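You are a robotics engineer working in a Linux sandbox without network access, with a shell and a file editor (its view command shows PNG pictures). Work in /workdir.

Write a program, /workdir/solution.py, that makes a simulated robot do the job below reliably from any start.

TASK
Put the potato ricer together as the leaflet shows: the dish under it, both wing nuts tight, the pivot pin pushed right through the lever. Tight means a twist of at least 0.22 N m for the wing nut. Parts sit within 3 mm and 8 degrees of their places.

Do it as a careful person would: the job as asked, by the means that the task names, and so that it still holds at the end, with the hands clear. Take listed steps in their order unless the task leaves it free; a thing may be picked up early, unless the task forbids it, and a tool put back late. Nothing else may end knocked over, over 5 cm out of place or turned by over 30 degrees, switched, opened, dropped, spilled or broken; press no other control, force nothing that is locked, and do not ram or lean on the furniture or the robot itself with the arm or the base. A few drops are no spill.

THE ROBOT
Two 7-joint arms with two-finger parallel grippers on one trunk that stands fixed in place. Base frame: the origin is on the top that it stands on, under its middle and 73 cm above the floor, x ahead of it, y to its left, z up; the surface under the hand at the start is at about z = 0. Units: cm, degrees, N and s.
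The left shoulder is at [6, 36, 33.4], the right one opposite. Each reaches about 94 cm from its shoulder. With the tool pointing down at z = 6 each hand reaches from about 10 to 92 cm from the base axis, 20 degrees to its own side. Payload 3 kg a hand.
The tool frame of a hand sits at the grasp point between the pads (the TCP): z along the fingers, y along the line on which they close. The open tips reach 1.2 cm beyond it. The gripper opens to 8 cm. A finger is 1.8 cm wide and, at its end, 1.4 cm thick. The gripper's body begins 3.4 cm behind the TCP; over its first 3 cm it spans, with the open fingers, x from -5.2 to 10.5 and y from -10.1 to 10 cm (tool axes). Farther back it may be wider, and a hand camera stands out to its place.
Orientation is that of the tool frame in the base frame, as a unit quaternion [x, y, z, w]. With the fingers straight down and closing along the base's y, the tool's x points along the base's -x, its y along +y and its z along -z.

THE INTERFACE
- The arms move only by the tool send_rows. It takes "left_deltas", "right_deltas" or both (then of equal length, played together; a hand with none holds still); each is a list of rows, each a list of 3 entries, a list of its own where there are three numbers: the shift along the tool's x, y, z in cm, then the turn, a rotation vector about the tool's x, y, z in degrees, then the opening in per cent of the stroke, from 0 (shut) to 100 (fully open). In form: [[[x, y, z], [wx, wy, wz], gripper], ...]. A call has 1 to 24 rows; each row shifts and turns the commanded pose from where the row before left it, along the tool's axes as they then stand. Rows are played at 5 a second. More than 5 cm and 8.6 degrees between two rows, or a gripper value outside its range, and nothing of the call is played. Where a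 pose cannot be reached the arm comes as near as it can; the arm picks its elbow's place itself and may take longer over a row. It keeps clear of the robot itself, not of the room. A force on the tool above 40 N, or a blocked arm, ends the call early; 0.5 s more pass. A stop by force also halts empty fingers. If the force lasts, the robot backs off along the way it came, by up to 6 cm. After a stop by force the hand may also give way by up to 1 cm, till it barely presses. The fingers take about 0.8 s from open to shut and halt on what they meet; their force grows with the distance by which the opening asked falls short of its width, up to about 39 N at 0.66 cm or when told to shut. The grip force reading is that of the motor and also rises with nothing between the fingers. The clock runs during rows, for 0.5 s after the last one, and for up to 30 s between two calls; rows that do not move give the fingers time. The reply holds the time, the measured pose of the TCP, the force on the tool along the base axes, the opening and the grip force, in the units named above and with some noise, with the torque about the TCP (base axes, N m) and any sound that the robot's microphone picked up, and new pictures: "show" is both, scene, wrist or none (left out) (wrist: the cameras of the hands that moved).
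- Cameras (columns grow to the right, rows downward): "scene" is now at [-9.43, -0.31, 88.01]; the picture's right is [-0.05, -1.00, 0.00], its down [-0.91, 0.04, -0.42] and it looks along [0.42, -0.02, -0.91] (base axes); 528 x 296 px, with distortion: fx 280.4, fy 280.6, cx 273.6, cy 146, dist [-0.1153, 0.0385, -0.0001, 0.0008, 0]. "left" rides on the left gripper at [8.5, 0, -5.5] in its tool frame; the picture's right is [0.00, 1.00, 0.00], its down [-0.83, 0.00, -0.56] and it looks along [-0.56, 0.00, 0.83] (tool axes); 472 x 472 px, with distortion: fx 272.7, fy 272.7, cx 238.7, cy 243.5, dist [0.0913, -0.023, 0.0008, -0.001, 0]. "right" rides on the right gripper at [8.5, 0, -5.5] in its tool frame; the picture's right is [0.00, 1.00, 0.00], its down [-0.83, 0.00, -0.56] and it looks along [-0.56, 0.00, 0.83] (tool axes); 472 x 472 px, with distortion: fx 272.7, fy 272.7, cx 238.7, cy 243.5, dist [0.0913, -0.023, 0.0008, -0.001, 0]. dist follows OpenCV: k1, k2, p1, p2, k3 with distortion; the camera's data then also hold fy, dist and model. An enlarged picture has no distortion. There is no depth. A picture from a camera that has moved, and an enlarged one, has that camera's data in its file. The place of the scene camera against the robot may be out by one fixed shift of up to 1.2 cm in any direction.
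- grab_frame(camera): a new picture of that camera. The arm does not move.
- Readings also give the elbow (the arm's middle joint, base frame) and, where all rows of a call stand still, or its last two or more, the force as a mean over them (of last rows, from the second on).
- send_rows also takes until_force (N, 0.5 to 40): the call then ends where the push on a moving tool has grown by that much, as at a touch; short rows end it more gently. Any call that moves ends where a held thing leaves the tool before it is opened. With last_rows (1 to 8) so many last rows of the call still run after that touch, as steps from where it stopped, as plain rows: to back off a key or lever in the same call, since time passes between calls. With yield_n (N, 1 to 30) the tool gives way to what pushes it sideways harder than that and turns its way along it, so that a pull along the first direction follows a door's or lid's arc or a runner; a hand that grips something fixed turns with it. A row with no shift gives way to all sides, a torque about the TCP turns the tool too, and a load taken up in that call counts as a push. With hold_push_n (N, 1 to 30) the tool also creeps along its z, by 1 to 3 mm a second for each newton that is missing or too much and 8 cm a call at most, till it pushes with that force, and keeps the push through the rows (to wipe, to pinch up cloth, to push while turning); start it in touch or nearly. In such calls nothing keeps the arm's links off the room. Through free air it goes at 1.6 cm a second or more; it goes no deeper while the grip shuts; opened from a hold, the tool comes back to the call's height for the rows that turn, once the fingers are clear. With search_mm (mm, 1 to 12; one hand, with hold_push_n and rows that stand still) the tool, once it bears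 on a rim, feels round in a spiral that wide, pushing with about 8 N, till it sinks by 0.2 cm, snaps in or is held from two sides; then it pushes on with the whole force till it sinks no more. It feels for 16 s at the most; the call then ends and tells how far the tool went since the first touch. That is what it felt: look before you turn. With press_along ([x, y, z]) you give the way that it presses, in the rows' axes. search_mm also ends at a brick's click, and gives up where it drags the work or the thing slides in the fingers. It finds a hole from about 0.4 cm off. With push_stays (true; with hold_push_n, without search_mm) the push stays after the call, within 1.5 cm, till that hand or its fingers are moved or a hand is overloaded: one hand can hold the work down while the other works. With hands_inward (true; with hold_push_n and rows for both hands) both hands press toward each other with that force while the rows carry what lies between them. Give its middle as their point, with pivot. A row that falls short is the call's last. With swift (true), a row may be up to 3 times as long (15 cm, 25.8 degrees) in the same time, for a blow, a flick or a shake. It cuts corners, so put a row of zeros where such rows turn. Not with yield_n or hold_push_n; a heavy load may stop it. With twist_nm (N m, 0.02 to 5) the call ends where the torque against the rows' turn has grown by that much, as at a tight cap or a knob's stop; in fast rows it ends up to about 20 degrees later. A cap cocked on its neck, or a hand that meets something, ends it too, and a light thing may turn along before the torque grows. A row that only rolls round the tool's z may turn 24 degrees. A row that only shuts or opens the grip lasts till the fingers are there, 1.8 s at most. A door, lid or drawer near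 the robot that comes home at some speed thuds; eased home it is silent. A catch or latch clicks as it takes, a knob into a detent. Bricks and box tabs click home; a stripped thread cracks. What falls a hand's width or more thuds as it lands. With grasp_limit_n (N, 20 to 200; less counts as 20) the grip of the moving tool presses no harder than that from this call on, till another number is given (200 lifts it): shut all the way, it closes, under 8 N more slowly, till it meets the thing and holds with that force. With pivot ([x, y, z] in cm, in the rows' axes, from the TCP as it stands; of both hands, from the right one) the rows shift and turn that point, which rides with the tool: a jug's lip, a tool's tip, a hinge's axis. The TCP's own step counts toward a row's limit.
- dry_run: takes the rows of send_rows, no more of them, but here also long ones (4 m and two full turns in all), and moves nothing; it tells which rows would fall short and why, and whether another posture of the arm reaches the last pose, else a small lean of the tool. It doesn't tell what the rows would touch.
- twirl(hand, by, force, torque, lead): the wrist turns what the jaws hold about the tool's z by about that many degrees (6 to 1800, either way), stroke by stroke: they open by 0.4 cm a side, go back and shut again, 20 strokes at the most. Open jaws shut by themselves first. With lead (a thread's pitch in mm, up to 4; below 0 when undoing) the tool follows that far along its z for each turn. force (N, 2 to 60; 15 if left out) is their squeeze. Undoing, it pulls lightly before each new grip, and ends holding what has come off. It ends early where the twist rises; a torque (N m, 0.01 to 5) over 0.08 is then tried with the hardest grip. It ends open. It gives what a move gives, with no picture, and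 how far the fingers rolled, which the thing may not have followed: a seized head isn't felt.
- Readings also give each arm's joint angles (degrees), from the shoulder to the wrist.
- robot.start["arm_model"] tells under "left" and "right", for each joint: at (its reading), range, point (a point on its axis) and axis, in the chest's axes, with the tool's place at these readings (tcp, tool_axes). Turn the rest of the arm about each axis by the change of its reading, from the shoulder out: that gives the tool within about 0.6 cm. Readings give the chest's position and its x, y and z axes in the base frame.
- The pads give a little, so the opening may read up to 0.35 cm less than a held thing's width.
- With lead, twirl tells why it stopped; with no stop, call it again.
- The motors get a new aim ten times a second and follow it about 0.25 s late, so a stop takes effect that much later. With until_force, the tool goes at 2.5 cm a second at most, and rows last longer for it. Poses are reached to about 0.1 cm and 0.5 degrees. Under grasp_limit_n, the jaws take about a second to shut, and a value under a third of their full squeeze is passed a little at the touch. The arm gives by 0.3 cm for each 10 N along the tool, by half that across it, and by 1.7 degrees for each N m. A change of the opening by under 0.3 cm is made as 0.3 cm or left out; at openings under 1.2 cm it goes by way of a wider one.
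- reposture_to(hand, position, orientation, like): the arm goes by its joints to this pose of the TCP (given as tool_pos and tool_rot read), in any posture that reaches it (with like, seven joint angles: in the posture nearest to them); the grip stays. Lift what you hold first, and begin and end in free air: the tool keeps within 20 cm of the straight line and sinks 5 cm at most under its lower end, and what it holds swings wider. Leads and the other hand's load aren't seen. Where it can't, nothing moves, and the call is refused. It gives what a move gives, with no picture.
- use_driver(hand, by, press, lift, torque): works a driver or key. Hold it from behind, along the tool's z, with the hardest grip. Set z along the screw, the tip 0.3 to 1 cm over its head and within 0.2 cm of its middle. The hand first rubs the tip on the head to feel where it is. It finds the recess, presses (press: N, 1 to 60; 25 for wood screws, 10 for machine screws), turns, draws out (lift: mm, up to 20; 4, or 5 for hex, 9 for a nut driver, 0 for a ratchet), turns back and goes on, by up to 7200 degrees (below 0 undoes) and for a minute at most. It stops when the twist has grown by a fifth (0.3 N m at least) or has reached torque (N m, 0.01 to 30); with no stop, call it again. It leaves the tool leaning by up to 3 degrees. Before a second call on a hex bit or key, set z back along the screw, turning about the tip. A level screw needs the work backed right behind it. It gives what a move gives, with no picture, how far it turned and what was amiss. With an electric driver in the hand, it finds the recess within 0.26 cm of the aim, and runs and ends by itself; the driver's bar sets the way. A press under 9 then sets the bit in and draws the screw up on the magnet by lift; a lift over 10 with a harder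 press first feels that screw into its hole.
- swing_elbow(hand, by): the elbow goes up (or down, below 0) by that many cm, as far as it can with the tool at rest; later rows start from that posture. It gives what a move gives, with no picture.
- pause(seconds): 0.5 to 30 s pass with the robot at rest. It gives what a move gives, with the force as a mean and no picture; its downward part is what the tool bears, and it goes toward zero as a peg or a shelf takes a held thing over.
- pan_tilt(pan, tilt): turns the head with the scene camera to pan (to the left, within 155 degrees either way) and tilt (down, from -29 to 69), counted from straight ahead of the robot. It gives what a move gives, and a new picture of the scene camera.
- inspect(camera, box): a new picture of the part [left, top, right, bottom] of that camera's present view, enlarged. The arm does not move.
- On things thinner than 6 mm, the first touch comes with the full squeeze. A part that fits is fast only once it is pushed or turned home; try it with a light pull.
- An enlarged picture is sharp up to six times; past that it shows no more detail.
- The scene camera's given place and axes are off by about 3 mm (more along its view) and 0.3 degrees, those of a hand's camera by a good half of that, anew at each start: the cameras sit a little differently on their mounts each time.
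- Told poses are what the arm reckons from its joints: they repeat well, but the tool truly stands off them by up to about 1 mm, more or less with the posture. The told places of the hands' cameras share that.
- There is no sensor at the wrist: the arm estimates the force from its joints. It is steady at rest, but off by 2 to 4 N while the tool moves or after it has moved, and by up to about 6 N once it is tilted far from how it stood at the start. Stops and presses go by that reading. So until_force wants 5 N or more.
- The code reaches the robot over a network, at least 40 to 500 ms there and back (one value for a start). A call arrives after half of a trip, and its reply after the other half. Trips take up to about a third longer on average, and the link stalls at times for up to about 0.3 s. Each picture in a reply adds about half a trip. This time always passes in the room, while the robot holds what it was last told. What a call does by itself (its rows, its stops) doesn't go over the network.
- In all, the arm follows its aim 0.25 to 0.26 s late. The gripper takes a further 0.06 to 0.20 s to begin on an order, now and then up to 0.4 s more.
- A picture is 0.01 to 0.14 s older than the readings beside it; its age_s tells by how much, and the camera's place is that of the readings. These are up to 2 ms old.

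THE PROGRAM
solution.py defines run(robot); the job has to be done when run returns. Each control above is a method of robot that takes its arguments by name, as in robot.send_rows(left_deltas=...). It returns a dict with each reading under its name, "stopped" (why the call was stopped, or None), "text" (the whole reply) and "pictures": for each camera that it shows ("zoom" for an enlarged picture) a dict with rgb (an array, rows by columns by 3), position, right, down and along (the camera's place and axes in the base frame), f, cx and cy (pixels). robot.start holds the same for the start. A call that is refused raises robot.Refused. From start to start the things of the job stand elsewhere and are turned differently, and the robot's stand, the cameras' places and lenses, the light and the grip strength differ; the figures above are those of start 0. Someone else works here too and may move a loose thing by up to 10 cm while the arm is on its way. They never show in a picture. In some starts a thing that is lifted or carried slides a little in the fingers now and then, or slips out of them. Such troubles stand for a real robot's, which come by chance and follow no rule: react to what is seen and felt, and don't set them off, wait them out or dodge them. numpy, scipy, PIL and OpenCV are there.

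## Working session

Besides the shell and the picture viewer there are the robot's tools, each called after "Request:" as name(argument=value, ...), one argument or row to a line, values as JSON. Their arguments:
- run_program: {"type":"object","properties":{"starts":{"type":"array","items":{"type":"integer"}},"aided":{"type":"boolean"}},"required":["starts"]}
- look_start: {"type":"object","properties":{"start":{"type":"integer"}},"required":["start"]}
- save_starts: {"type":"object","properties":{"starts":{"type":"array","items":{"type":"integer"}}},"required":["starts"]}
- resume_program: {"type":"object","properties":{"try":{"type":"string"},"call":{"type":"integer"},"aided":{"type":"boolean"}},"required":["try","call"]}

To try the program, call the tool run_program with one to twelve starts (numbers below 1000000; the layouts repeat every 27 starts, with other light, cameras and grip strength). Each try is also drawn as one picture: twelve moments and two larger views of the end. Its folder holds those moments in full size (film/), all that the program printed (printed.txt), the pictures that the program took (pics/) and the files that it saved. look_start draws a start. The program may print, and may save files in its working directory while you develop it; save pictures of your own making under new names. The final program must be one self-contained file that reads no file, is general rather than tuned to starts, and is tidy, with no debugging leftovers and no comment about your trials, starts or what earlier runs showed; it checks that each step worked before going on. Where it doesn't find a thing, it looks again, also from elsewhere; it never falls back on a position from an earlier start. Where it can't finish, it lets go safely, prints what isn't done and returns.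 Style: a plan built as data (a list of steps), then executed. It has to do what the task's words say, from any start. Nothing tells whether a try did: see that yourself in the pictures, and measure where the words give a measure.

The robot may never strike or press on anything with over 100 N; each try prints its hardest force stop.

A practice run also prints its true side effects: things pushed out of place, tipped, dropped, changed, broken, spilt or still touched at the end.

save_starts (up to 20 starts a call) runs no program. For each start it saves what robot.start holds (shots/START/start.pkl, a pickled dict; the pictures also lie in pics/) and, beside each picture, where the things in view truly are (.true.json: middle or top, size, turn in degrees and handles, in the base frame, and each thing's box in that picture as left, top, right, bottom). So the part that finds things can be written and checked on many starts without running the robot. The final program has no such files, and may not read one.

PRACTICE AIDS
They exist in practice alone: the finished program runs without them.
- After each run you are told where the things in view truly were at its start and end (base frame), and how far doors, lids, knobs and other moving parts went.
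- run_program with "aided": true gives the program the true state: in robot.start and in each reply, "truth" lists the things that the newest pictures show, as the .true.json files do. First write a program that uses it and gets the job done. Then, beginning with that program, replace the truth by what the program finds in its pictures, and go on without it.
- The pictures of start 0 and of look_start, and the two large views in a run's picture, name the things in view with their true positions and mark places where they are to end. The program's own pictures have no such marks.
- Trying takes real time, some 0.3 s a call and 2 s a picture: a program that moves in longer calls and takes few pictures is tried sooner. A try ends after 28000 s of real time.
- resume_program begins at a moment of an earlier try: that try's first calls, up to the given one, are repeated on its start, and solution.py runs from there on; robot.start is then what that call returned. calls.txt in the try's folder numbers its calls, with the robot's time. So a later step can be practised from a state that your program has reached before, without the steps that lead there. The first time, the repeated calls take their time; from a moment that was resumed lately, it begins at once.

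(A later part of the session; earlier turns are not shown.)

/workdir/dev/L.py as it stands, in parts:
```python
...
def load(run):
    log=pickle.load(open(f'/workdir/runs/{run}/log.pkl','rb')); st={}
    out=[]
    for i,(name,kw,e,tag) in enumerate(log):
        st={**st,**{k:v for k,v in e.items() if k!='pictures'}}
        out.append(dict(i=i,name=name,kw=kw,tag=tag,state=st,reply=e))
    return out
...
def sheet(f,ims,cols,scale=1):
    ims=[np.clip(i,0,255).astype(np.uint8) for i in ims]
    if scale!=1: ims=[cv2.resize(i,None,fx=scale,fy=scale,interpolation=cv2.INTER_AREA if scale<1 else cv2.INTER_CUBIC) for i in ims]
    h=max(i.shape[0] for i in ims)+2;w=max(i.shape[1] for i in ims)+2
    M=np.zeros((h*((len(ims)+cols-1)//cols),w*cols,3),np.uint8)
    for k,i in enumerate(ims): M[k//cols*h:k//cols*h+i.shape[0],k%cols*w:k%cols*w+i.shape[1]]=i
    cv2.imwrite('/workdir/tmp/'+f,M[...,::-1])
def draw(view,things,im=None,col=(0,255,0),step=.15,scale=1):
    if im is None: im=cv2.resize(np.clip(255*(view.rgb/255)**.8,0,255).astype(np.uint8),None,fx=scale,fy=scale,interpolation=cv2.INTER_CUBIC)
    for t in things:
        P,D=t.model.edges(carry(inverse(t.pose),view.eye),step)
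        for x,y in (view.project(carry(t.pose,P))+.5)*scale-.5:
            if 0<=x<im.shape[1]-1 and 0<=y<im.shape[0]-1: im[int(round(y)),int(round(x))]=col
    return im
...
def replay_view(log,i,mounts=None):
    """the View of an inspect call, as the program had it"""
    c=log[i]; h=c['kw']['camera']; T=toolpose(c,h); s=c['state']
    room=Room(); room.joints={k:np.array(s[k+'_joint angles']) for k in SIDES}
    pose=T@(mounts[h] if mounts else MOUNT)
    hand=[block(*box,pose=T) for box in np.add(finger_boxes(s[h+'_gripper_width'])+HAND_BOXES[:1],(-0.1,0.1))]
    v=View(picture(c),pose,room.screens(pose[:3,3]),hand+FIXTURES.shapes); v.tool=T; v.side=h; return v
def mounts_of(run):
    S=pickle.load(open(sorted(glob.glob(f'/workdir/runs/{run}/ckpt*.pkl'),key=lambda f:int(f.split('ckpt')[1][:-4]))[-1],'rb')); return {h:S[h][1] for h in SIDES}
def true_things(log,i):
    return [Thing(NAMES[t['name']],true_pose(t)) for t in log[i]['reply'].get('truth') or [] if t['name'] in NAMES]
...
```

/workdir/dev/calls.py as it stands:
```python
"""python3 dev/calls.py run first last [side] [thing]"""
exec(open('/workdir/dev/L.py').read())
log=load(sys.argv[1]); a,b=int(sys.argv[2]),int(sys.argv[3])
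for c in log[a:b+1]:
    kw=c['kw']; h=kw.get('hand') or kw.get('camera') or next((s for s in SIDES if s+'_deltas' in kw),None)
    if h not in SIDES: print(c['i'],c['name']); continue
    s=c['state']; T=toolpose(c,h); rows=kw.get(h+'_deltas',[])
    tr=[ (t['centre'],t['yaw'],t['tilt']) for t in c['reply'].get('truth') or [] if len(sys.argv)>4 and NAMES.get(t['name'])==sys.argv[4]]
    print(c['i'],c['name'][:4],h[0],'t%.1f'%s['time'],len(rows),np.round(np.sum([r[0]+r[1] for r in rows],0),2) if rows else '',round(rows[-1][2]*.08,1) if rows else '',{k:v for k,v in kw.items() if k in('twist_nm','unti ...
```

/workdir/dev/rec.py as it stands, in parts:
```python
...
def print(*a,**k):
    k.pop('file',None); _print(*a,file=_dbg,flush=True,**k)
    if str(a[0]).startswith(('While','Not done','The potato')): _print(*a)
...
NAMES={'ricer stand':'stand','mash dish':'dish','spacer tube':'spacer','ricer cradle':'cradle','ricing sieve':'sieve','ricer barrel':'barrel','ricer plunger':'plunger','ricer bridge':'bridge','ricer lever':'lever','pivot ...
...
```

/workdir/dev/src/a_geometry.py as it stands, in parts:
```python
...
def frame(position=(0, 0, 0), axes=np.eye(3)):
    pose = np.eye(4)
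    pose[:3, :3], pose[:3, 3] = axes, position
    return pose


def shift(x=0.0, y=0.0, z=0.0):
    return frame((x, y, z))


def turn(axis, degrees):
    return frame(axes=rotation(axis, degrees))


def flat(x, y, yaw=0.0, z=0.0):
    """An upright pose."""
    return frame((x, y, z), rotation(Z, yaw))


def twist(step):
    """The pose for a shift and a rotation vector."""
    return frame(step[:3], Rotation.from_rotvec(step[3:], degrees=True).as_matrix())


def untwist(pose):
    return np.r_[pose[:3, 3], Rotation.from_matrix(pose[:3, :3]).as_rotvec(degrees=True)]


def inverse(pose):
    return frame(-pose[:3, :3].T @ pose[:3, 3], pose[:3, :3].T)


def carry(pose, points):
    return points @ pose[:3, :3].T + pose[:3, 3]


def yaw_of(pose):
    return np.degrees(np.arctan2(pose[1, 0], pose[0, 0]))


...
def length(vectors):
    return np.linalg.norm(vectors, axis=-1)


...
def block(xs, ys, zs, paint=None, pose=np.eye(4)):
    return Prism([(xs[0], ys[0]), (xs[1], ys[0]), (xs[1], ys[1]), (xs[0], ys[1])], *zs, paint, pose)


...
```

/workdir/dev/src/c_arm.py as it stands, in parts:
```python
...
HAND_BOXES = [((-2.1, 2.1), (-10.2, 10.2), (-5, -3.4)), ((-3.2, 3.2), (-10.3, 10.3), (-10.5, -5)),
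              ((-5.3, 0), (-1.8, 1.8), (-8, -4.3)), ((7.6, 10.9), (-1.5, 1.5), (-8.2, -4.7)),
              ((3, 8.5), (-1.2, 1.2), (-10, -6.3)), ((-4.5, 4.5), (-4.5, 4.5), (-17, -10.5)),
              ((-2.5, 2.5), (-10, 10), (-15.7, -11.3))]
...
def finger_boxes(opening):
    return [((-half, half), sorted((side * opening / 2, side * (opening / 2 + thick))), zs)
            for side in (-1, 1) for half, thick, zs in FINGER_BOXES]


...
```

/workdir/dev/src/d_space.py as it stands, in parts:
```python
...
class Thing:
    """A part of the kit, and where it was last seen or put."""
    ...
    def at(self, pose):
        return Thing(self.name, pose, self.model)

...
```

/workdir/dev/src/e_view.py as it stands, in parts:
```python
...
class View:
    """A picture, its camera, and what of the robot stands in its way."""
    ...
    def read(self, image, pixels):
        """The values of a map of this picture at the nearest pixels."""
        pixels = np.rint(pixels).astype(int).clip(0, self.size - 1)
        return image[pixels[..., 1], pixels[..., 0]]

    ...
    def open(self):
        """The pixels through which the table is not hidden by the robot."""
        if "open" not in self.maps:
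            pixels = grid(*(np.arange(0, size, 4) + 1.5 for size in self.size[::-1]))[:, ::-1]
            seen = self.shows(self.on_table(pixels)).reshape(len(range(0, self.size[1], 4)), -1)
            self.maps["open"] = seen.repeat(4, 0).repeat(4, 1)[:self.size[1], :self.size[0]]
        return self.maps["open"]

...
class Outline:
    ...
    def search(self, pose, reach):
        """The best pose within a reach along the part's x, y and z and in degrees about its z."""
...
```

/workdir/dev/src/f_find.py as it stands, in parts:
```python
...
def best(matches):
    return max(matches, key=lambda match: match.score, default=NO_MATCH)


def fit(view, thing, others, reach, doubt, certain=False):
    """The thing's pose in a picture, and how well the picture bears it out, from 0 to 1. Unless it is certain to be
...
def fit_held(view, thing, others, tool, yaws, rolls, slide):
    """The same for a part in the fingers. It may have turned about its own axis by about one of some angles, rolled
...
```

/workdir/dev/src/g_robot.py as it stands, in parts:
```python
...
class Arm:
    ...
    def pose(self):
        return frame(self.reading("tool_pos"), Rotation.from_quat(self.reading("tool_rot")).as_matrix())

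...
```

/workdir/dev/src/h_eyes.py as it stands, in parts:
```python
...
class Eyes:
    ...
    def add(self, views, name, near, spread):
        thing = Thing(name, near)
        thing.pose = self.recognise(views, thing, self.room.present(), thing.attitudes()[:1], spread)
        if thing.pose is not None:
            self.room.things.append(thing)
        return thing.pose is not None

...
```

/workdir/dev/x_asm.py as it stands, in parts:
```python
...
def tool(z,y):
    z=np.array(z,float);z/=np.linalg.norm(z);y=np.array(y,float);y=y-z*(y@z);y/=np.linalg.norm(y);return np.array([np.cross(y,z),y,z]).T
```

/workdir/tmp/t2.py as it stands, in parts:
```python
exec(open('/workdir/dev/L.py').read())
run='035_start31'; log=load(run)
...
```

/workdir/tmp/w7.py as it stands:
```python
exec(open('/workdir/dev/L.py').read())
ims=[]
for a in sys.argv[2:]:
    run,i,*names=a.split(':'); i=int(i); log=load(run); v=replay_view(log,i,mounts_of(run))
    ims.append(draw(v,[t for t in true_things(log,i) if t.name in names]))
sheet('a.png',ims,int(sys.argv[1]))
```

View /workdir/tmp/a.png

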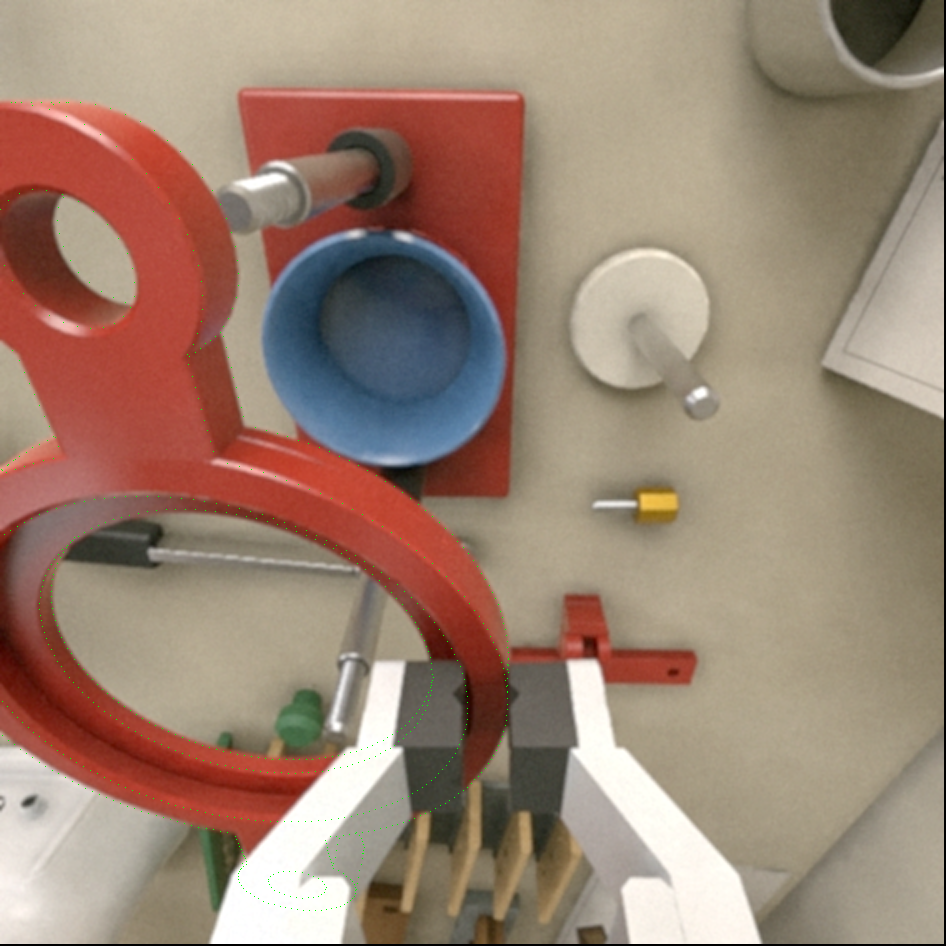

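```bash
cd /workdir && for n in dish sieve barrel plunger bridge nut pin spacer; do echo -n "$n: "; grep -h "held $n" runs/035_*/dbg.txt runs/032_*/dbg.txt | grep -o "tilt [0-9.]*/[0-9]*" | awk '{split($2,a,"/"); d=a[1]-a[2]; if(d<0)d=-d; n++; if(d>1.2) printf "%s ",$2} END{print " of",n}'; done; awk '/^== 6/,/^== 7/' runs/035_start50/dbg.txt | cut -c1-150;  awk '/^== 6/,/^== 7/' runs/035_start37/dbg.txt | cut -c1-150
```

```text
dish: 0.7/2  of 58
sieve:  of 51
barrel:  of 42
plunger:  of 42
bridge: 2.4/0 0.2/2 2.2/0 0.3/2 0.5/2 13.8/20 1.9/0 0.3/2 0.4/2 1.3/0 0.5/2  of 63
nut: 1.3/0 0.2/2 1.5/0 2.1/0 0.5/2 2.8/0 0.5/3 0.7/2 1.3/0 1.3/0 1.4/0 1.5/0 0.5/2  of 88
pin: 9.1/7 1.3/0 1.7/0 0.4/2 4.3/0 0.2/4 1.4/0 4.0/1 0.0/3 1.7/0 4.2/1 0.5/3 3.5/0 5.2/4 3.6/0 0.2/4  of 35
spacer:  of 90
== 6 slide the cradle down the posts 289.4 #174 cpu 86
plan cradle left 10.1 0.0
   located cradle 0.83 err [ 0.05 -0.03  0.  ] yaw -0.3 tilt 0.0/0 #178 cpu 88
there cradle [0.05 0.02 0.06 0.35 0.32 0.15] 0.76 #181 cpu 88
grip cradle 0.75 24.1
hold cradle [ 0.59 -0.04 -0.03  0.09 -0.31 -7.32] 0.68
   held cradle 0.68 err [ 0.03 -0.03  0.05] yaw 5.8 tilt 0.2/0 #184 cpu 90
hold cradle [-0.09 -0.03  0.29 -1.54 -0.23  2.89] 0.67
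   held cradle 0.67 err [-0.01  0.08  0.67] yaw -0.5 tilt 1.3/4 #187 cpu 91
guide posts [ 0.02  0.09 -0.01  0.   -0.02 -0.81] 0.47
   stand stand 0.47 err [ 0.06 -0.06  0.  ] yaw -1.1 tilt 0.0/0 #188 cpu 92
   #189 send_rows stopped in row 3 (left hand): the held thing left the tool; the commanded pose is now the  
seat cradle [-0.02 -0.02  0.03 -0.42  0.17  0.61] 0.8
   seated cradle 0.80 err [ 0.06 -0.06  0.05] yaw -1.1 tilt 0.0/0 #192 cpu 92
== 7 put the sieve in the cradle 317.5 #192 cpu 92
== 6 slide the cradle down the posts 221.5 #139 cpu 77
plan cradle left 11.2 0.0
   located cradle 0.86 err [-0.02  0.04  0.  ] yaw 0.6 tilt 0.0/0 #144 cpu 78
there cradle [0.02 0.01 0.08 0.25 0.4  0.05] 0.8 #147 cpu 78
grip cradle 0.74 27.8
hold cradle [ 0.   -0.01  0.01 -0.41 -0.06  0.64] 0.73
   held cradle 0.73 err [-0.    0.12  0.16] yaw -0.0 tilt 0.5/1 #150 cpu 79
hold cradle [-0.   -0.01 -0.   -0.27  0.09  0.08] 0.73
   held cradle 0.73 err [0.06 0.12 0.14] yaw -0.0 tilt 0.5/1 #153 cpu 81
guide posts [-0.01 -0.01  0.07 -0.01  0.    0.14] 0.55
   stand stand 0.55 err [0.02 0.1  0.  ] yaw -0.0 tilt 0.0/0 #154 cpu 81
   #157 send_rows stopped in row 13 (left hand): the force on the tool changed by as much as was asked; the  
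lower cradle 1.89 [-0.05 -0.01  1.89] [1.1, -0.1, -0.9] #157 cpu 81
lower cradle -0.08 [-0.04  0.03 -0.08] [2.3, 0.1, 3.2] #158 cpu 81
hold cradle [-0.01  0.03 -0.02  1.52 -0.63  0.22] 0.69
   held cradle 0.69 err [0.06 0.11 0.22] yaw 0.0 tilt 1.6/2 #159 cpu 83
seat cradle [-0.03 -0.07  0.   -0.01 -0.07 -0.01] 0.76
   seated cradle 0.76 err [0.12 0.1  0.05] yaw -0.0 tilt 0.0/0 #162 cpu 83
== 7 put the sieve in the cradle 266.2 #162 cpu 83
```

```bash
cd /workdir && python3 dev/calls.py 035_start50 180 190 cradle | cut -c1-260; python3 tmp/w7.py 3 035_start50:184 035_start50:187 035_start50:188
```

```text
180 send l t301.2 12 [-0.07  0.04  5.51 -0.11  0.02 -0.17] 3.0 {'until_force': 10} -> [45.48 22.11  1.63] yaw 163 tilt 0.1 w 2.98 0.0 F [0.1, -0.4, -0.3] M [-0.02, 0.06, 0.27]  [([44.0, 18.0, 0.5], -17.0, 0)]
181 insp l t301.2 0    -> [45.48 22.11  1.63] yaw 163 tilt 0.1 w 2.98 0.0 F [0.1, -0.4, -0.3] M [-0.02, 0.06, 0.27]  [([44.0, 18.0, 0.5], -17.0, 0)]
182 send l t303.1 1 [0. 0. 0. 0. 0. 0.] 0.0  -> [45.47 22.12  1.63] yaw 163 tilt 0.1 w 0.75 24.1 F [0.0, -0.1, -0.5] M [-0.02, 0.07, 0.25]  [([44.1, 18.0, 0.5], -16.0, 0)]
183 send l t305.6 9 [ -0.01  -0.05 -23.37   0.     0.     0.  ] 0.0  -> [45.38 22.16 24.97] yaw 163 tilt 0.1 w 0.75 24.2 F [0.9, -1.4, -3.4] M [0.13, -0.08, -0.07]  [([44.0, 18.0, 23.8], -16.0, 0)]
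184 insp l t305.6 0    -> [45.38 22.16 24.97] yaw 163 tilt 0.1 w 0.75 24.2 F [0.9, -1.4, -3.4] M [0.13, -0.08, -0.07]  [([44.0, 18.0, 23.8], -16.0, 0)]
185 repo l t310.2 0    -> [33.73 -6.32 26.51] yaw 64 tilt 0.4 w 0.7 23.6 F [2.2, 0.3, -3.3] M [-0.15, 0.05, 0.19]  [([29.9, -4.3, 24.7], -111.0, 4)]
186 send l t311.3 2 [-0.03 -0.03  2.98  0.31  0.14  0.13] 0.0  -> [33.63 -6.35 23.58] yaw 63 tilt 0.4 w 0.7 23.7 F [-0.2, -0.8, -2.7] M [-0.14, -0.28, 0.13]  [([29.8, -4.3, 21.8], -112.0, 4)]
187 insp l t311.3 0    -> [33.63 -6.35 23.58] yaw 63 tilt 0.4 w 0.7 23.7 F [-0.2, -0.8, -2.7] M [-0.14, -0.28, 0.13]  [([29.8, -4.3, 21.8], -112.0, 4)]
188 insp l t311.3 0    -> [33.63 -6.35 23.58] yaw 63 tilt 0.4 w 0.7 23.7 F [-0.2, -0.8, -2.7] M [-0.14, -0.28, 0.13]  [([29.8, -4.3, 21.8], -112.0, 4)]
189 send l t314.7 3 [ 0.06  0.21  2.76  1.3   0.17 -2.37] 0.0  -> [33.85 -6.36 20.76] yaw 66 tilt 1.7 w 0.0 19.2 F [0.8, -0.2, 0.4] M [0.0, 0.05, 0.25] stopped in row 3 (left hand): the held t [([29.8, -4.3, 7.5], -109.0, 0)]
190 send l t316.0 1 [0. 0. 0. 0. 0. 0.] 3.0  -> [33.87 -6.35 20.78] yaw 66 tilt 1.7 w 3.0 0.1 F [0.9, -0.2, 0.1] M [0.01, 0.08, 0.24]  [([29.8, -4.3, 7.5], -109.0, 0)]
```

View /workdir/tmp/a.png

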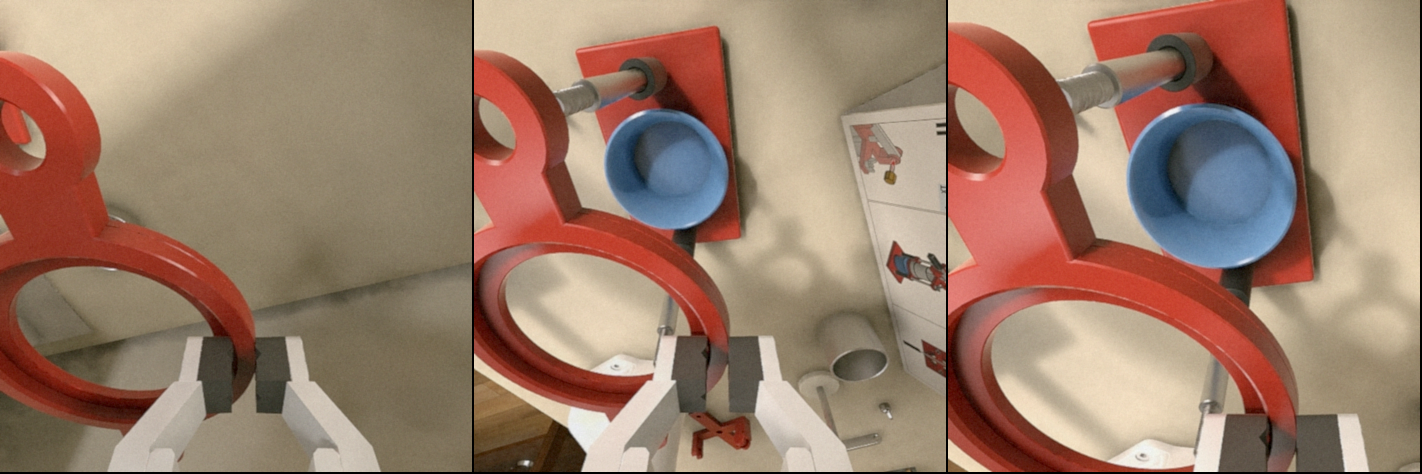

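```bash
cd /workdir && cat > tmp/t3.py <<'E'
exec(open('/workdir/dev/L.py').read())
run='035_start50'; log=load(run); ims=[]
i=184
v=replay_view(log,i,mounts_of(run)); t=[t for t in true_things(log,i) if t.name=='cradle'][0]
t.pose=flat(44.05,18.0,-16.3,23.35)
for yaw in range(-8,9,4):
    m=fit_held(v,t,[],v.tool,[yaw],[0],(.06,.7)); print(yaw,'%.2f'%m.score,untwist(inverse(t.pose)@m.pose)); 
    if yaw in(0,8): ims.append(draw(v,[t.at(m.pose)],scale=2,step=.08)[60:900,:600])
sheet('a.png',ims,2)
E
python3 tmp/t3.py
```

```text
-8 0.52 [-0.01 -0.03  0.   -0.04 -0.22 -8.15]
-4 0.60 [-0.02 -0.04  0.   -0.06 -0.19 -4.14]
0 0.76 [-0.02 -0.05 -0.   -0.3  -0.02  0.29]
4 0.66 [ 0.01 -0.05 -0.02 -0.27 -0.12  4.64]
8 0.67 [-0.02 -0.03  0.01 -0.06 -0.16  7.77]
```

View /workdir/tmp/a.png

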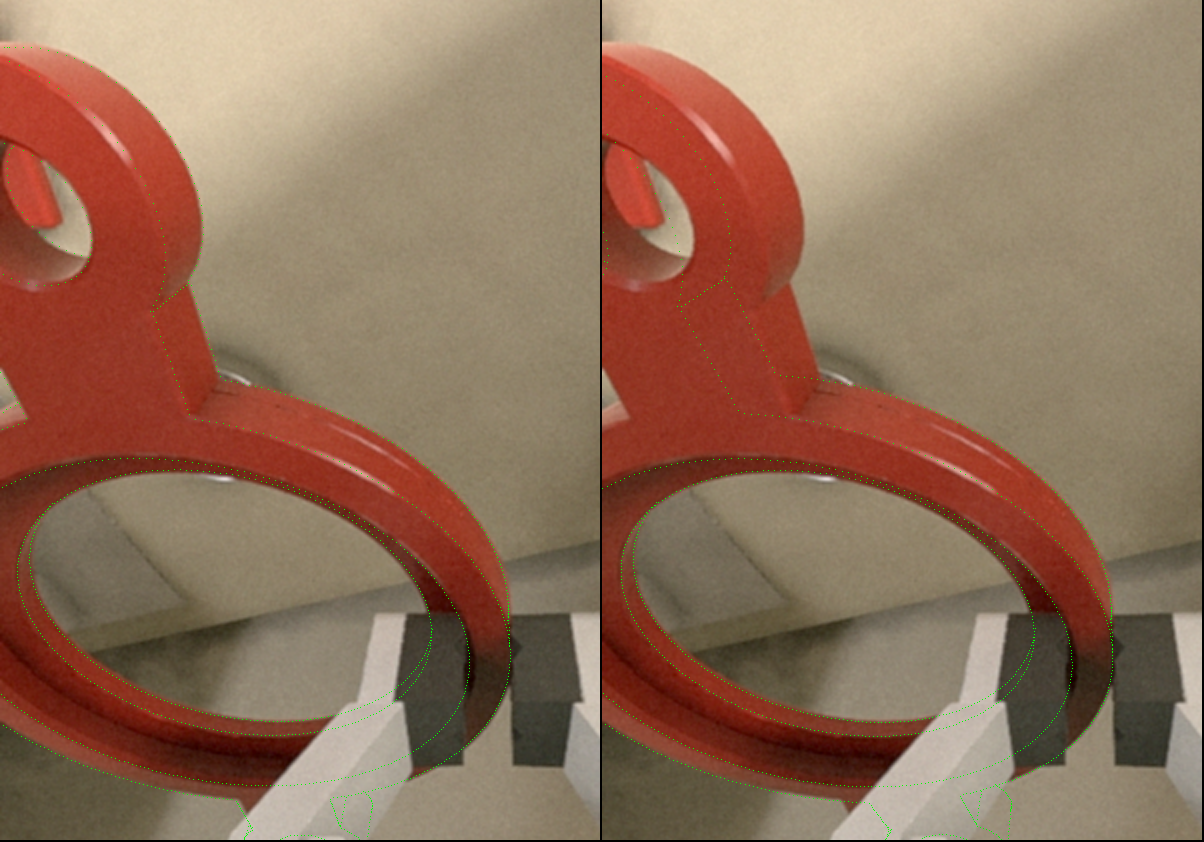

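```bash
cd /workdir && cat > tmp/holdset.py <<'E'
exec(open('/workdir/dev/L.py').read())
import re
name=sys.argv[1]; out=[]
for d in sorted(glob.glob('/workdir/runs/03[1-9]*/dbg.txt')):
    run=d.split('/')[-2]
    if not os.path.exists(d[:-7]+'log.pkl') or not glob.glob(d[:-7]+'ckpt*'): continue
    L=open(d).read().split('\n'); idx=[int(re.search(r'#(\d+)',l).group(1)) for l in L if l.startswith('   held '+name) and 'err' in l]
    if not idx: continue
    log=load(run); M=mounts_of(run)
    for i in idx:
        c=log[i]
        if c['name']!='inspect': continue
        ts=[t for t in c['reply'].get('truth') or [] if NAMES.get(t['name'])==name]
        v=replay_view(log,i,M); t=min(ts,key=lambda t:length(np.subtract(t['centre'],v.tool[:3,3])))
        v.rgb=v.rgb.astype(np.uint8)
        out.append((run,i,v.__dict__,t,c['state'][v.side+'_gripper_width']))
for o in out: o[2]['hand']=None
pickle.dump(out,open(f'/workdir/tmp/hold_{name}.pkl','wb')); print(len(out))
E
python3 tmp/holdset.py cradle; cat dev/src/a_geometry.py | sed -n 1,110p
```

```text
113
"""Assemble the potato ricer. Lengths are in cm, angles in degrees, poses are 4 x 4 matrices."""
import contextlib
import copy
import functools
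import itertools
from collections import namedtuple

import cv2
import numpy as np
from scipy.spatial import cKDTree
from scipy.spatial.transform import Rotation

X, Y, Z = np.eye(3)


class Trouble(Exception):
    """A step did not go as planned."""


class Slip(Trouble):
    """A part has left the fingers."""


class NoRoom(Trouble):
    """No way was found that keeps the wanted distance from everything."""


class Refusal(Trouble):
    """The robot has refused a call."""


# ---------------------------------------------------------------- poses

def rotation(axis, degrees):
    """Rotation matrices about one axis, for an angle or an array of angles."""
    angle = np.radians(degrees)[..., None, None]
    cross = np.cross(np.eye(3), axis)
    return np.eye(3) + np.sin(angle) * cross + (1 - np.cos(angle)) * (cross @ cross)


def frame(position=(0, 0, 0), axes=np.eye(3)):
    pose = np.eye(4)
    pose[:3, :3], pose[:3, 3] = axes, position
    return pose


def shift(x=0.0, y=0.0, z=0.0):
    return frame((x, y, z))


def turn(axis, degrees):
    return frame(axes=rotation(axis, degrees))


def flat(x, y, yaw=0.0, z=0.0):
    """An upright pose."""
    return frame((x, y, z), rotation(Z, yaw))


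def twist(step):
    """The pose for a shift and a rotation vector."""
    return frame(step[:3], Rotation.from_rotvec(step[3:], degrees=True).as_matrix())


def untwist(pose):
    return np.r_[pose[:3, 3], Rotation.from_matrix(pose[:3, :3]).as_rotvec(degrees=True)]


def inverse(pose):
    return frame(-pose[:3, :3].T @ pose[:3, 3], pose[:3, :3].T)


def carry(pose, points):
    return points @ pose[:3, :3].T + pose[:3, 3]


def yaw_of(pose):
    return np.degrees(np.arctan2(pose[1, 0], pose[0, 0]))


def level(pose):
    """The upright pose on the table that lies under a pose."""
    return flat(pose[0, 3], pose[1, 3], yaw_of(pose))


def tilt_of(pose):
    return np.degrees(np.arccos(np.clip(pose[2, 2], -1, 1)))


def length(vectors):
    return np.linalg.norm(vectors, axis=-1)


def unit(vectors):
    return vectors / np.maximum(length(vectors), 1e-9)[..., None]


def apart(first, second):
    """Distance and angle between two poses."""
    step = untwist(inverse(first) @ second)
    return length(step[:3]), length(step[3:])


def between(first, second, share):
    return first @ twist(untwist(inverse(first) @ second) * share)


def spaced(low, high, step):
    """The middles of equal pieces, each no longer than step."""
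    count = max(1, int(np.ceil(abs(high - low) / step)))
```

```bash
cd /workdir && cat > tmp/t4.py <<'E'
exec(open('/workdir/dev/L.py').read())
D=pickle.load(open('/workdir/tmp/hold_cradle.pkl','rb')); rng=np.random.default_rng(int(sys.argv[1]))
def mk(d,w):
    v=View.__new__(View); v.__dict__.update(d); v.rgb=v.rgb.astype(np.float32); v.maps={}
    v.hand=[block(*box,pose=v.tool) for box in np.add(finger_boxes(w)+HAND_BOXES[:1],(-0.1,0.1))]; return v
def lean(v,P,a): return v.tool@turn(X,a)@inverse(v.tool)@P
def V0(v,t):
    m=fit_held(v,t,[],v.tool,range(-8,9,4),[0],(.06,.7)); s=fit_held(v,t.at(m.pose),[],v.tool,[0],[0],(.7,.7))
    return s if s.score>1.06*m.score else m
def V1(v,t):
    m=best(fit_held(v,t.at(lean(v,t.pose,a)),[],v.tool,range(-8,9,4),[0],(.06,.7)) for a in(-2,0,2)); s=fit_held(v,t.at(m.pose),[],v.tool,[0],[0],(.7,.7))
    return s if s.score>1.06*m.score else m
def V2(v,t):
    m=best(fit_held(v,t.at(lean(v,t.pose,a)),[],v.tool,range(-6,7,2),[0],(.06,.7)) for a in(-1.5,0,1.5)); s=fit_held(v,t.at(m.pose),[],v.tool,[0],[0],(.7,.7))
    return s if s.score>1.06*m.score else m
ears=np.array([[7,0,0],[-7,0,0.]]); E={k:[] for k in '012'}; TT={k:0 for k in E}
for run,i,d,c,w in D[int(sys.argv[1])::2]:
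    if w>1 or c['tilt']>4: continue
    v=mk(d,w); t=Thing('cradle',frame(c['centre'])@turn(Z,c['yaw'])@shift(z=-.5))
    ref=best(fit(v,t.at(t.pose@turn(X,a)@turn(Y,b)),[],(.3,.3,.3,1),np.array([.3,.3,.3,4,4,2]),True) for a in(-2,0,2) for b in(-2,0,2))
    for rep in range(2):
        g=carry(inverse(ref.pose),v.tool[:3,3]); P=flat(*(ref.pose[:2,3]),yaw_of(ref.pose),0); P[2,3]=v.tool[2,3]-g[2]
        P=P@twist(rng.normal(0,1,6)*(.06,.06,.1,0,0,1.5)); line=''
        for k,f in zip('012',(V0,V1,V2)):
            t0=time.process_time(); m=f(v,t.at(P)); TT[k]+=time.process_time()-t0
            e=length((carry(m.pose,ears)-carry(ref.pose,ears))[:,:2]).max(); E[k].append((e,length(untwist(inverse(ref.pose)@m.pose)[3:5]))); line+=' %.2f(%.2f)'%(e,m.score)
        if max(E[k][-1][0] for k in E)>.15: print(run,i,'%.2f'%ref.score,line)
for k in E: a=np.array(E[k]); print(k,len(a),np.percentile(a[:,0],[50,80,90,97]),np.percentile(a[:,1],[50,80,90,97]),'%.1f s'%(TT[k]/len(a)))
E
export OMP_NUM_THREADS=1; python3 tmp/t4.py 0 > tmp/o0 & python3 tmp/t4.py 1 > tmp/o1; wait; cat tmp/o0 tmp/o1
```

```text
Still running in the background as job /tmp/bash_jobs.1000/14a20bece54d (pid 9495).
```

```bash
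cd /workdir && cat dev/src/d_space.py
```

```text
# ---------------------------------------------------------------- room to move

REST = np.array([0.3, -71.5, -13.2, 132.7, -6, 132.5, 20.4])
HAND_MARGIN = 0.35
ARM_MARGIN = 1.5
ROUTE_MARGIN = 3.0
JOINT_MARGIN = 7.0
WALL_BEHIND_LEAFLET = 18.0
CLEAR_HEIGHT = 25.0

Way = namedtuple("Way", "cost side poses posture")


def cheapest(options):
    return min(filter(None, options), key=lambda option: option.cost, default=None)


class Thing:
    """A part of the kit, and where it was last seen or put."""

    def __init__(self, name, pose, model=None):
        self.name, self.model, self.pose = name, model or MODELS[name], pose
        self.fitted = self.lost = False

    def at(self, pose):
        return Thing(self.name, pose, self.model)

    def attitudes(self):
        return attitudes(self.name, self.model)

    def cloud(self):
        return carry(self.pose, self.model.cloud)

    def lookalikes(self):
        return [self.at(self.pose @ change) for change in LOOKALIKES.get(self.name, []) if tilt_of(self.pose) < 20]

    def alike(self, pose):
        """The poses in which the part is placed just as it is in this one."""
        return [pose @ turn(Z, yaw) for yaw in range(0, 360, 360 // (self.model.symmetry or 18))]

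    def nearest(self, pose, to):
        """Of the poses that are like this one, the one nearest to another."""
        yaw = yaw_of(inverse(pose) @ to)
        period = 360 / (self.model.symmetry or 3600)
        return pose @ turn(Z, period * round(yaw / period))


class Room:
    """What is known of the table and of the arms. Caution is the share of the usual margins that the arms keep."""

    def __init__(self):
        self.things = []
        self.clutter = self.unusable = np.zeros((0, 3))
        self.joints = {}
        self.mishaps = []
        self.refused = {side: [] for side in SIDES}
        self.caution = 1.0

    def named(self, name):
        return [thing for thing in self.things if thing.name == name]

    @property
    def stand(self):
        return self.named("stand")[0]

    @property
    def leaflet(self):
        return self.named("leaflet")[0]

    def put(self, thing, pose):
        """Note where a part is, with all that is fitted to it; what was taken for clutter there was the part itself."""
        if thing.name == "stand":
            pose = thing.nearest(pose, thing.pose)
            for each in self.fitted():
                each.pose = pose @ inverse(thing.pose) @ each.pose
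        thing.pose, thing.lost = pose, False
        self.clutter = self.clutter[cKDTree(thing.cloud()[:, :2]).query(self.clutter[:, :2])[0] > 2.2]

    def fitted(self):
        return [thing for thing in self.things if thing.fitted]

    def assembly(self):
        """The stand and all that is fitted to it, as one thing."""
        stand = self.stand
        parts = [each.model.moved(inverse(stand.pose) @ each.pose) for each in self.fitted()]
        return Thing("stand", stand.pose, joined([stand.model] + parts)) if parts else stand

    def loose(self):
        return [thing for thing in self.things if thing.name in GRIPS and not thing.fitted]

    def present(self, *but):
        return [thing for thing in self.things if not thing.lost and thing not in but]

    def wall_gap(self, points):
        """The wall is taken to stand close behind the leaflet."""
        if not self.named("leaflet"):
            return np.full(points.shape[:-1], np.inf)
        return WALL_BEHIND_LEAFLET - carry(inverse(self.leaflet.pose), points)[..., 1]

    def screens(self, eye):
        """Balls that cover what of the arms may hide something from a camera."""
        balls = np.vstack([np.c_[ball_centres(side, self.joints[side]), BALL_RADII] for side in SIDES])
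        return balls[length(balls[:, :3] - eye) > balls[:, 3] + 12]


def other(side):
    return SIDES[1 - SIDES.index(side)]


def ball_gap(centres, radii, others, other_radii):
    return (length(centres[..., :, None, :] - others[..., None, :, :]) - radii[:, None] - other_radii).min((-1, -2))


def corners(boxes):
    return np.array([corner for box in boxes for corner in itertools.product(*box)])


def tip_height(pose, opening):
    return carry(pose, corners(finger_boxes(opening)))[:, 2].min()


def box_gap(boxes, points):
    """Distance from each point to the nearest of some axis-parallel boxes."""
    boxes = np.array(boxes)
    return length(np.maximum(boxes[..., 0] - points[:, None], points[:, None] - boxes[..., 1]).clip(0)).min(1)


class Space:
    """The room that one arm has while the other one rests, or stays where it is."""

    def __init__(self, room, side, skip=(), other_rests=True):
        self.room, self.side = room, side
        self.points = np.vstack([room.clutter, FIXTURES.cloud] + [thing.cloud() for thing in room.present(*skip)])
        self.tree = cKDTree(self.points)
        joints = REST if other_rests else room.joints[other(side)]
        self.balls = np.vstack([KEEP_OUT, np.c_[ball_centres(other(side), joints), BALL_RADII]])

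    def point_gap(self, points):
        """Distance of points from the table, the wall and the things."""
        things = self.tree.query(points, distance_upper_bound=16)[0]
        return np.minimum(things, np.minimum(points[..., 2], self.room.wall_gap(points)))

    def hand_gap(self, pose, opening):
        boxes = HAND_BOXES + finger_boxes(opening)
        body = carry(pose, corners(HAND_BOXES))
        near = self.points[self.tree.query_ball_point(carry(pose, -6 * Z), 19)]
        robot = box_gap(boxes, carry(inverse(pose), self.balls[:, :3])) - self.balls[:, 3]
        return min(box_gap(boxes, carry(inverse(pose), near)).min(initial=5), robot.min() - 0.5,
                   body[:, 2].min(), self.room.wall_gap(body).min(), 5 if tip_height(pose, opening) > 0 else 0)

    def arm_gap(self, joints, whole=False):
        """Room left in each posture for the arm, or for the whole of arm and hand."""
        centres = ball_centres(self.side, joints)
        free, far = (slice(8, None), slice(15, None)) if whole else (LIMB, FOREARM_BALLS)
        room = (self.point_gap(centres[..., free, :]) - BALL_RADII[free]).min(-1)
        robot = ball_gap(centres[..., free, :], BALL_RADII[free], self.balls[:, :3], self.balls[:, 3])
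        own = ball_gap(centres[..., far, :], BALL_RADII[far], centres[..., COLUMN, :], BALL_RADII[COLUMN])
        refused = [np.abs(joints - posture).max(-1) / 10 for posture in self.room.refused[self.side]]
        return np.min([room, robot, own + ARM_MARGIN, *refused], 0)

    def own_hand_gap(self, pose, joints):
        """Room between the hand and its own arm's column, in each posture."""
        column = carry(inverse(pose), ball_centres(self.side, joints)[:, COLUMN].reshape(-1, 3))
        return (box_gap(HAND_BOXES, column).reshape(len(joints), -1) - BALL_RADII[COLUMN]).min(1)

    def follow(self, poses, opening):
        """The best way to go through tool poses in straight lines, or None."""
        chain, margin, hand, caution = [], np.inf, np.inf, self.room.caution
        for pose in poses[::-1]:
            hand = min(hand, self.hand_gap(pose, opening))
            if hand < caution * HAND_MARGIN:
                return None
        for pose in poses:
            found = postures(self.side, pose)
            found = found[joint_margin(found) > caution * JOINT_MARGIN]
            if not len(found):
                return None
            if chain:
                jumps = length(chain[-1][:, None] - found)
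                found = found[jumps.argmin(1)]
                size, angle = apart(poses[len(chain) - 1], pose)
                margin = np.where(jumps.min(1) < 20 + 5 * size + 1.5 * angle, margin, 0)
            chain.append(found)
            margin = np.minimum(margin, joint_margin(found))
        elbow = link_frames(chain[0])[0][2][:, 2]
        cost = (np.clip(30 - margin, 0, None) ** 2 / 25 + np.clip(52 - elbow, 0, None) / 2
                + np.abs(chain[0][:, [0, 2, 4]]).sum(1) / 30 + 4 * np.clip(1.5 - hand, 0, None) ** 2)
        cost += np.abs(chain[0] - self.room.joints[self.side]).max(1) / 30 + self.bad_luck(poses[-1])
        order = [index for index in np.argsort(cost) if margin[index] > caution * JOINT_MARGIN]
        keep = order[:8] + order[8::1 + int(len(order) * caution ** 2 / 16)]
        if not keep:
            return None
        gap = np.min([np.minimum(self.arm_gap(found[keep]), self.own_hand_gap(pose, found[keep]))
                      for pose, found in zip(poses, chain)], 0)
        cost = np.where(gap > caution * ARM_MARGIN, cost[keep] + np.clip(6 - gap, 0, None) ** 2 / 2, np.inf)
        return Way(cost.min(), self.side, poses, chain[0][keep[cost.argmin()]]) if np.isfinite(cost.min()) else None

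    def bad_luck(self, pose):
        """An extra cost for a pose like one in which this hand has failed before."""
        return 20 * sum(side == self.side and np.less(apart(pose, failed), (3.5, 25)).all()
                        for side, failed in self.room.mishaps)

    def from_above(self, ends, hover, opening):
        """The best way down to one of some tool poses, by way of a pose that much higher; or None."""
        ways = []
        for end in ends:
            poses = [shift(z=hover) @ end, end]
            way = self.follow(poses, opening)
            if way:
                higher = shift(z=max(hover + 3, CLEAR_HEIGHT - end[2, 3])) @ end
                ways += [way._replace(cost=way.cost + 5), self.follow([higher] + poses, opening)]
        return cheapest(ways)

    def sweep_gap(self, joints, load):
        """Room left in each posture for the arm, the hand and the points of what it holds; a low hand has less."""
        origins, axes = link_frames(joints)
        gaps = [self.arm_gap(joints, whole=True), ROUTE_MARGIN + (origins[-1][:, 2] - CLEAR_HEIGHT + 3) / 4]
        if len(load):
            held = (origins[-1][:, None] + load * MIRROR[self.side] @ np.swapaxes(axes[-1], 1, 2)) * MIRROR[self.side]
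            column, none = ball_centres(self.side, joints)[:, COLUMN], np.zeros(len(load))
            gaps += [self.point_gap(held).min(1), ball_gap(held, none, column, BALL_RADII[COLUMN]),
                     ball_gap(held, none, self.balls[:, :3], self.balls[:, 3])]
        return np.min(gaps, 0)

    def leg_is_clear(self, start, end, load, gaining=False):
        """Whether the joints can go straight from start to end, the tool staying near its own straight line.
        A tight spot may only be left, or come to unless the leg has to gain room."""
        travel = np.abs(end - start).max()
        share = np.linspace(0, 1, 3 + int(travel / 4))
        joints = start + share[:, None] * (end - start)
        tool = link_frames(joints)[0][-1]
        straying = length(tool - tool[0] - share[:, None] * (tool[-1] - tool[0])).max()
        if straying > 16 or tool[:, 2].min() < min(tool[0, 2], tool[-1, 2]) - (0.6 if len(load) else 3.5):
            return False
        gap = self.sweep_gap(joints, load)
        wanted = np.minimum(gap[0] + share * travel / 15, np.inf if gaining else gap[-1] + (1 - share) * travel / 15)
        return bool((gap >= np.minimum(ROUTE_MARGIN, wanted - 0.3)).all())

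    def waypoints(self, start, end):
        """Postures to try on the way between two others: first likely ones, then any."""
        found = [REST]
        for share, rise, pull in itertools.product((0, 0.5, 1), (10, 20), (0, 0.6)):
            joints = start + share * (end - start)
            pose = tool_pose(self.side, joints)
            out = (pose[:3, 3] - SHOULDER * MIRROR[self.side]) * (1, 1, 0)
            options = postures(self.side, frame(unit(out) * (45 - length(out)) * pull + rise * Z) @ pose)
            found += sorted(options, key=lambda each: length(each - joints))[:1]
        chance = np.random.default_rng(len(self.room.mishaps))
        found += [chance.normal(middle, 30) for _ in range(250) for middle in (start, end, REST)]
        return [start] + [joints.clip(JOINT_LOW + JOINT_MARGIN, JOINT_HIGH - JOINT_MARGIN) for joints in found]

    def grow(self, tree, target, load):
        """Extend the nearest of some paths toward a posture, as far as there is room: the new path."""
        path = tree[length(np.array([each[-1] for each in tree]) - target).argmin()]
        for joints in np.linspace(path[-1], target, 2 + int(np.abs(target - path[-1]).max() / 20))[1:]:
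            if not self.leg_is_clear(path[-1], joints, load, gaining=True):
                break
            path = path + [joints]
            tree.append(path)
        return path

    def route(self, start, end, load):
        """The postures by way of which the arm gets from start to end."""
        if self.leg_is_clear(start, end, load):
            return [end]
        trees = [[start]], [[end]]
        for target, (first, second) in itertools.product(self.waypoints(start, end), (trees[::-1], trees)):
            there = self.grow(first, target, load)
            back = self.grow(second, there[-1], load)
            if np.allclose(there[-1], back[-1]):
                path, route = (there + back[-2::-1])[::1 if first is trees[0] else -1], []
                while len(path) > 1:
                    reachable = (index for index in range(len(path) - 1, 1, -1)
                                 if self.leg_is_clear(path[0], path[index], load))
                    path = path[next(reachable, 1):]
                    route.append(path[0])
                return route
        raise NoRoom(f"no free way for the {self.side} arm")
```

```bash
cd /workdir && cat tmp/o0 tmp/o1
```

```text
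033_start50 14 0.75  0.76(0.66) 0.09(0.73) 0.09(0.74)
0 54 [0.04 0.08 0.11 0.13] [0.33 0.57 0.73 2.32] 1.4 s
1 54 [0.05 0.08 0.1  0.11] [0.41 0.7  0.8  1.61] 2.9 s
2 54 [0.03 0.06 0.08 0.09] [0.22 0.49 0.7  1.46] 3.9 s
0 54 [0.03 0.05 0.08 0.09] [0.18 0.47 0.59 0.81] 1.4 s
1 54 [0.03 0.07 0.09 0.1 ] [0.24 0.51 0.6  0.87] 2.9 s
2 54 [0.03 0.05 0.06 0.07] [0.25 0.43 0.51 0.63] 3.8 s
```

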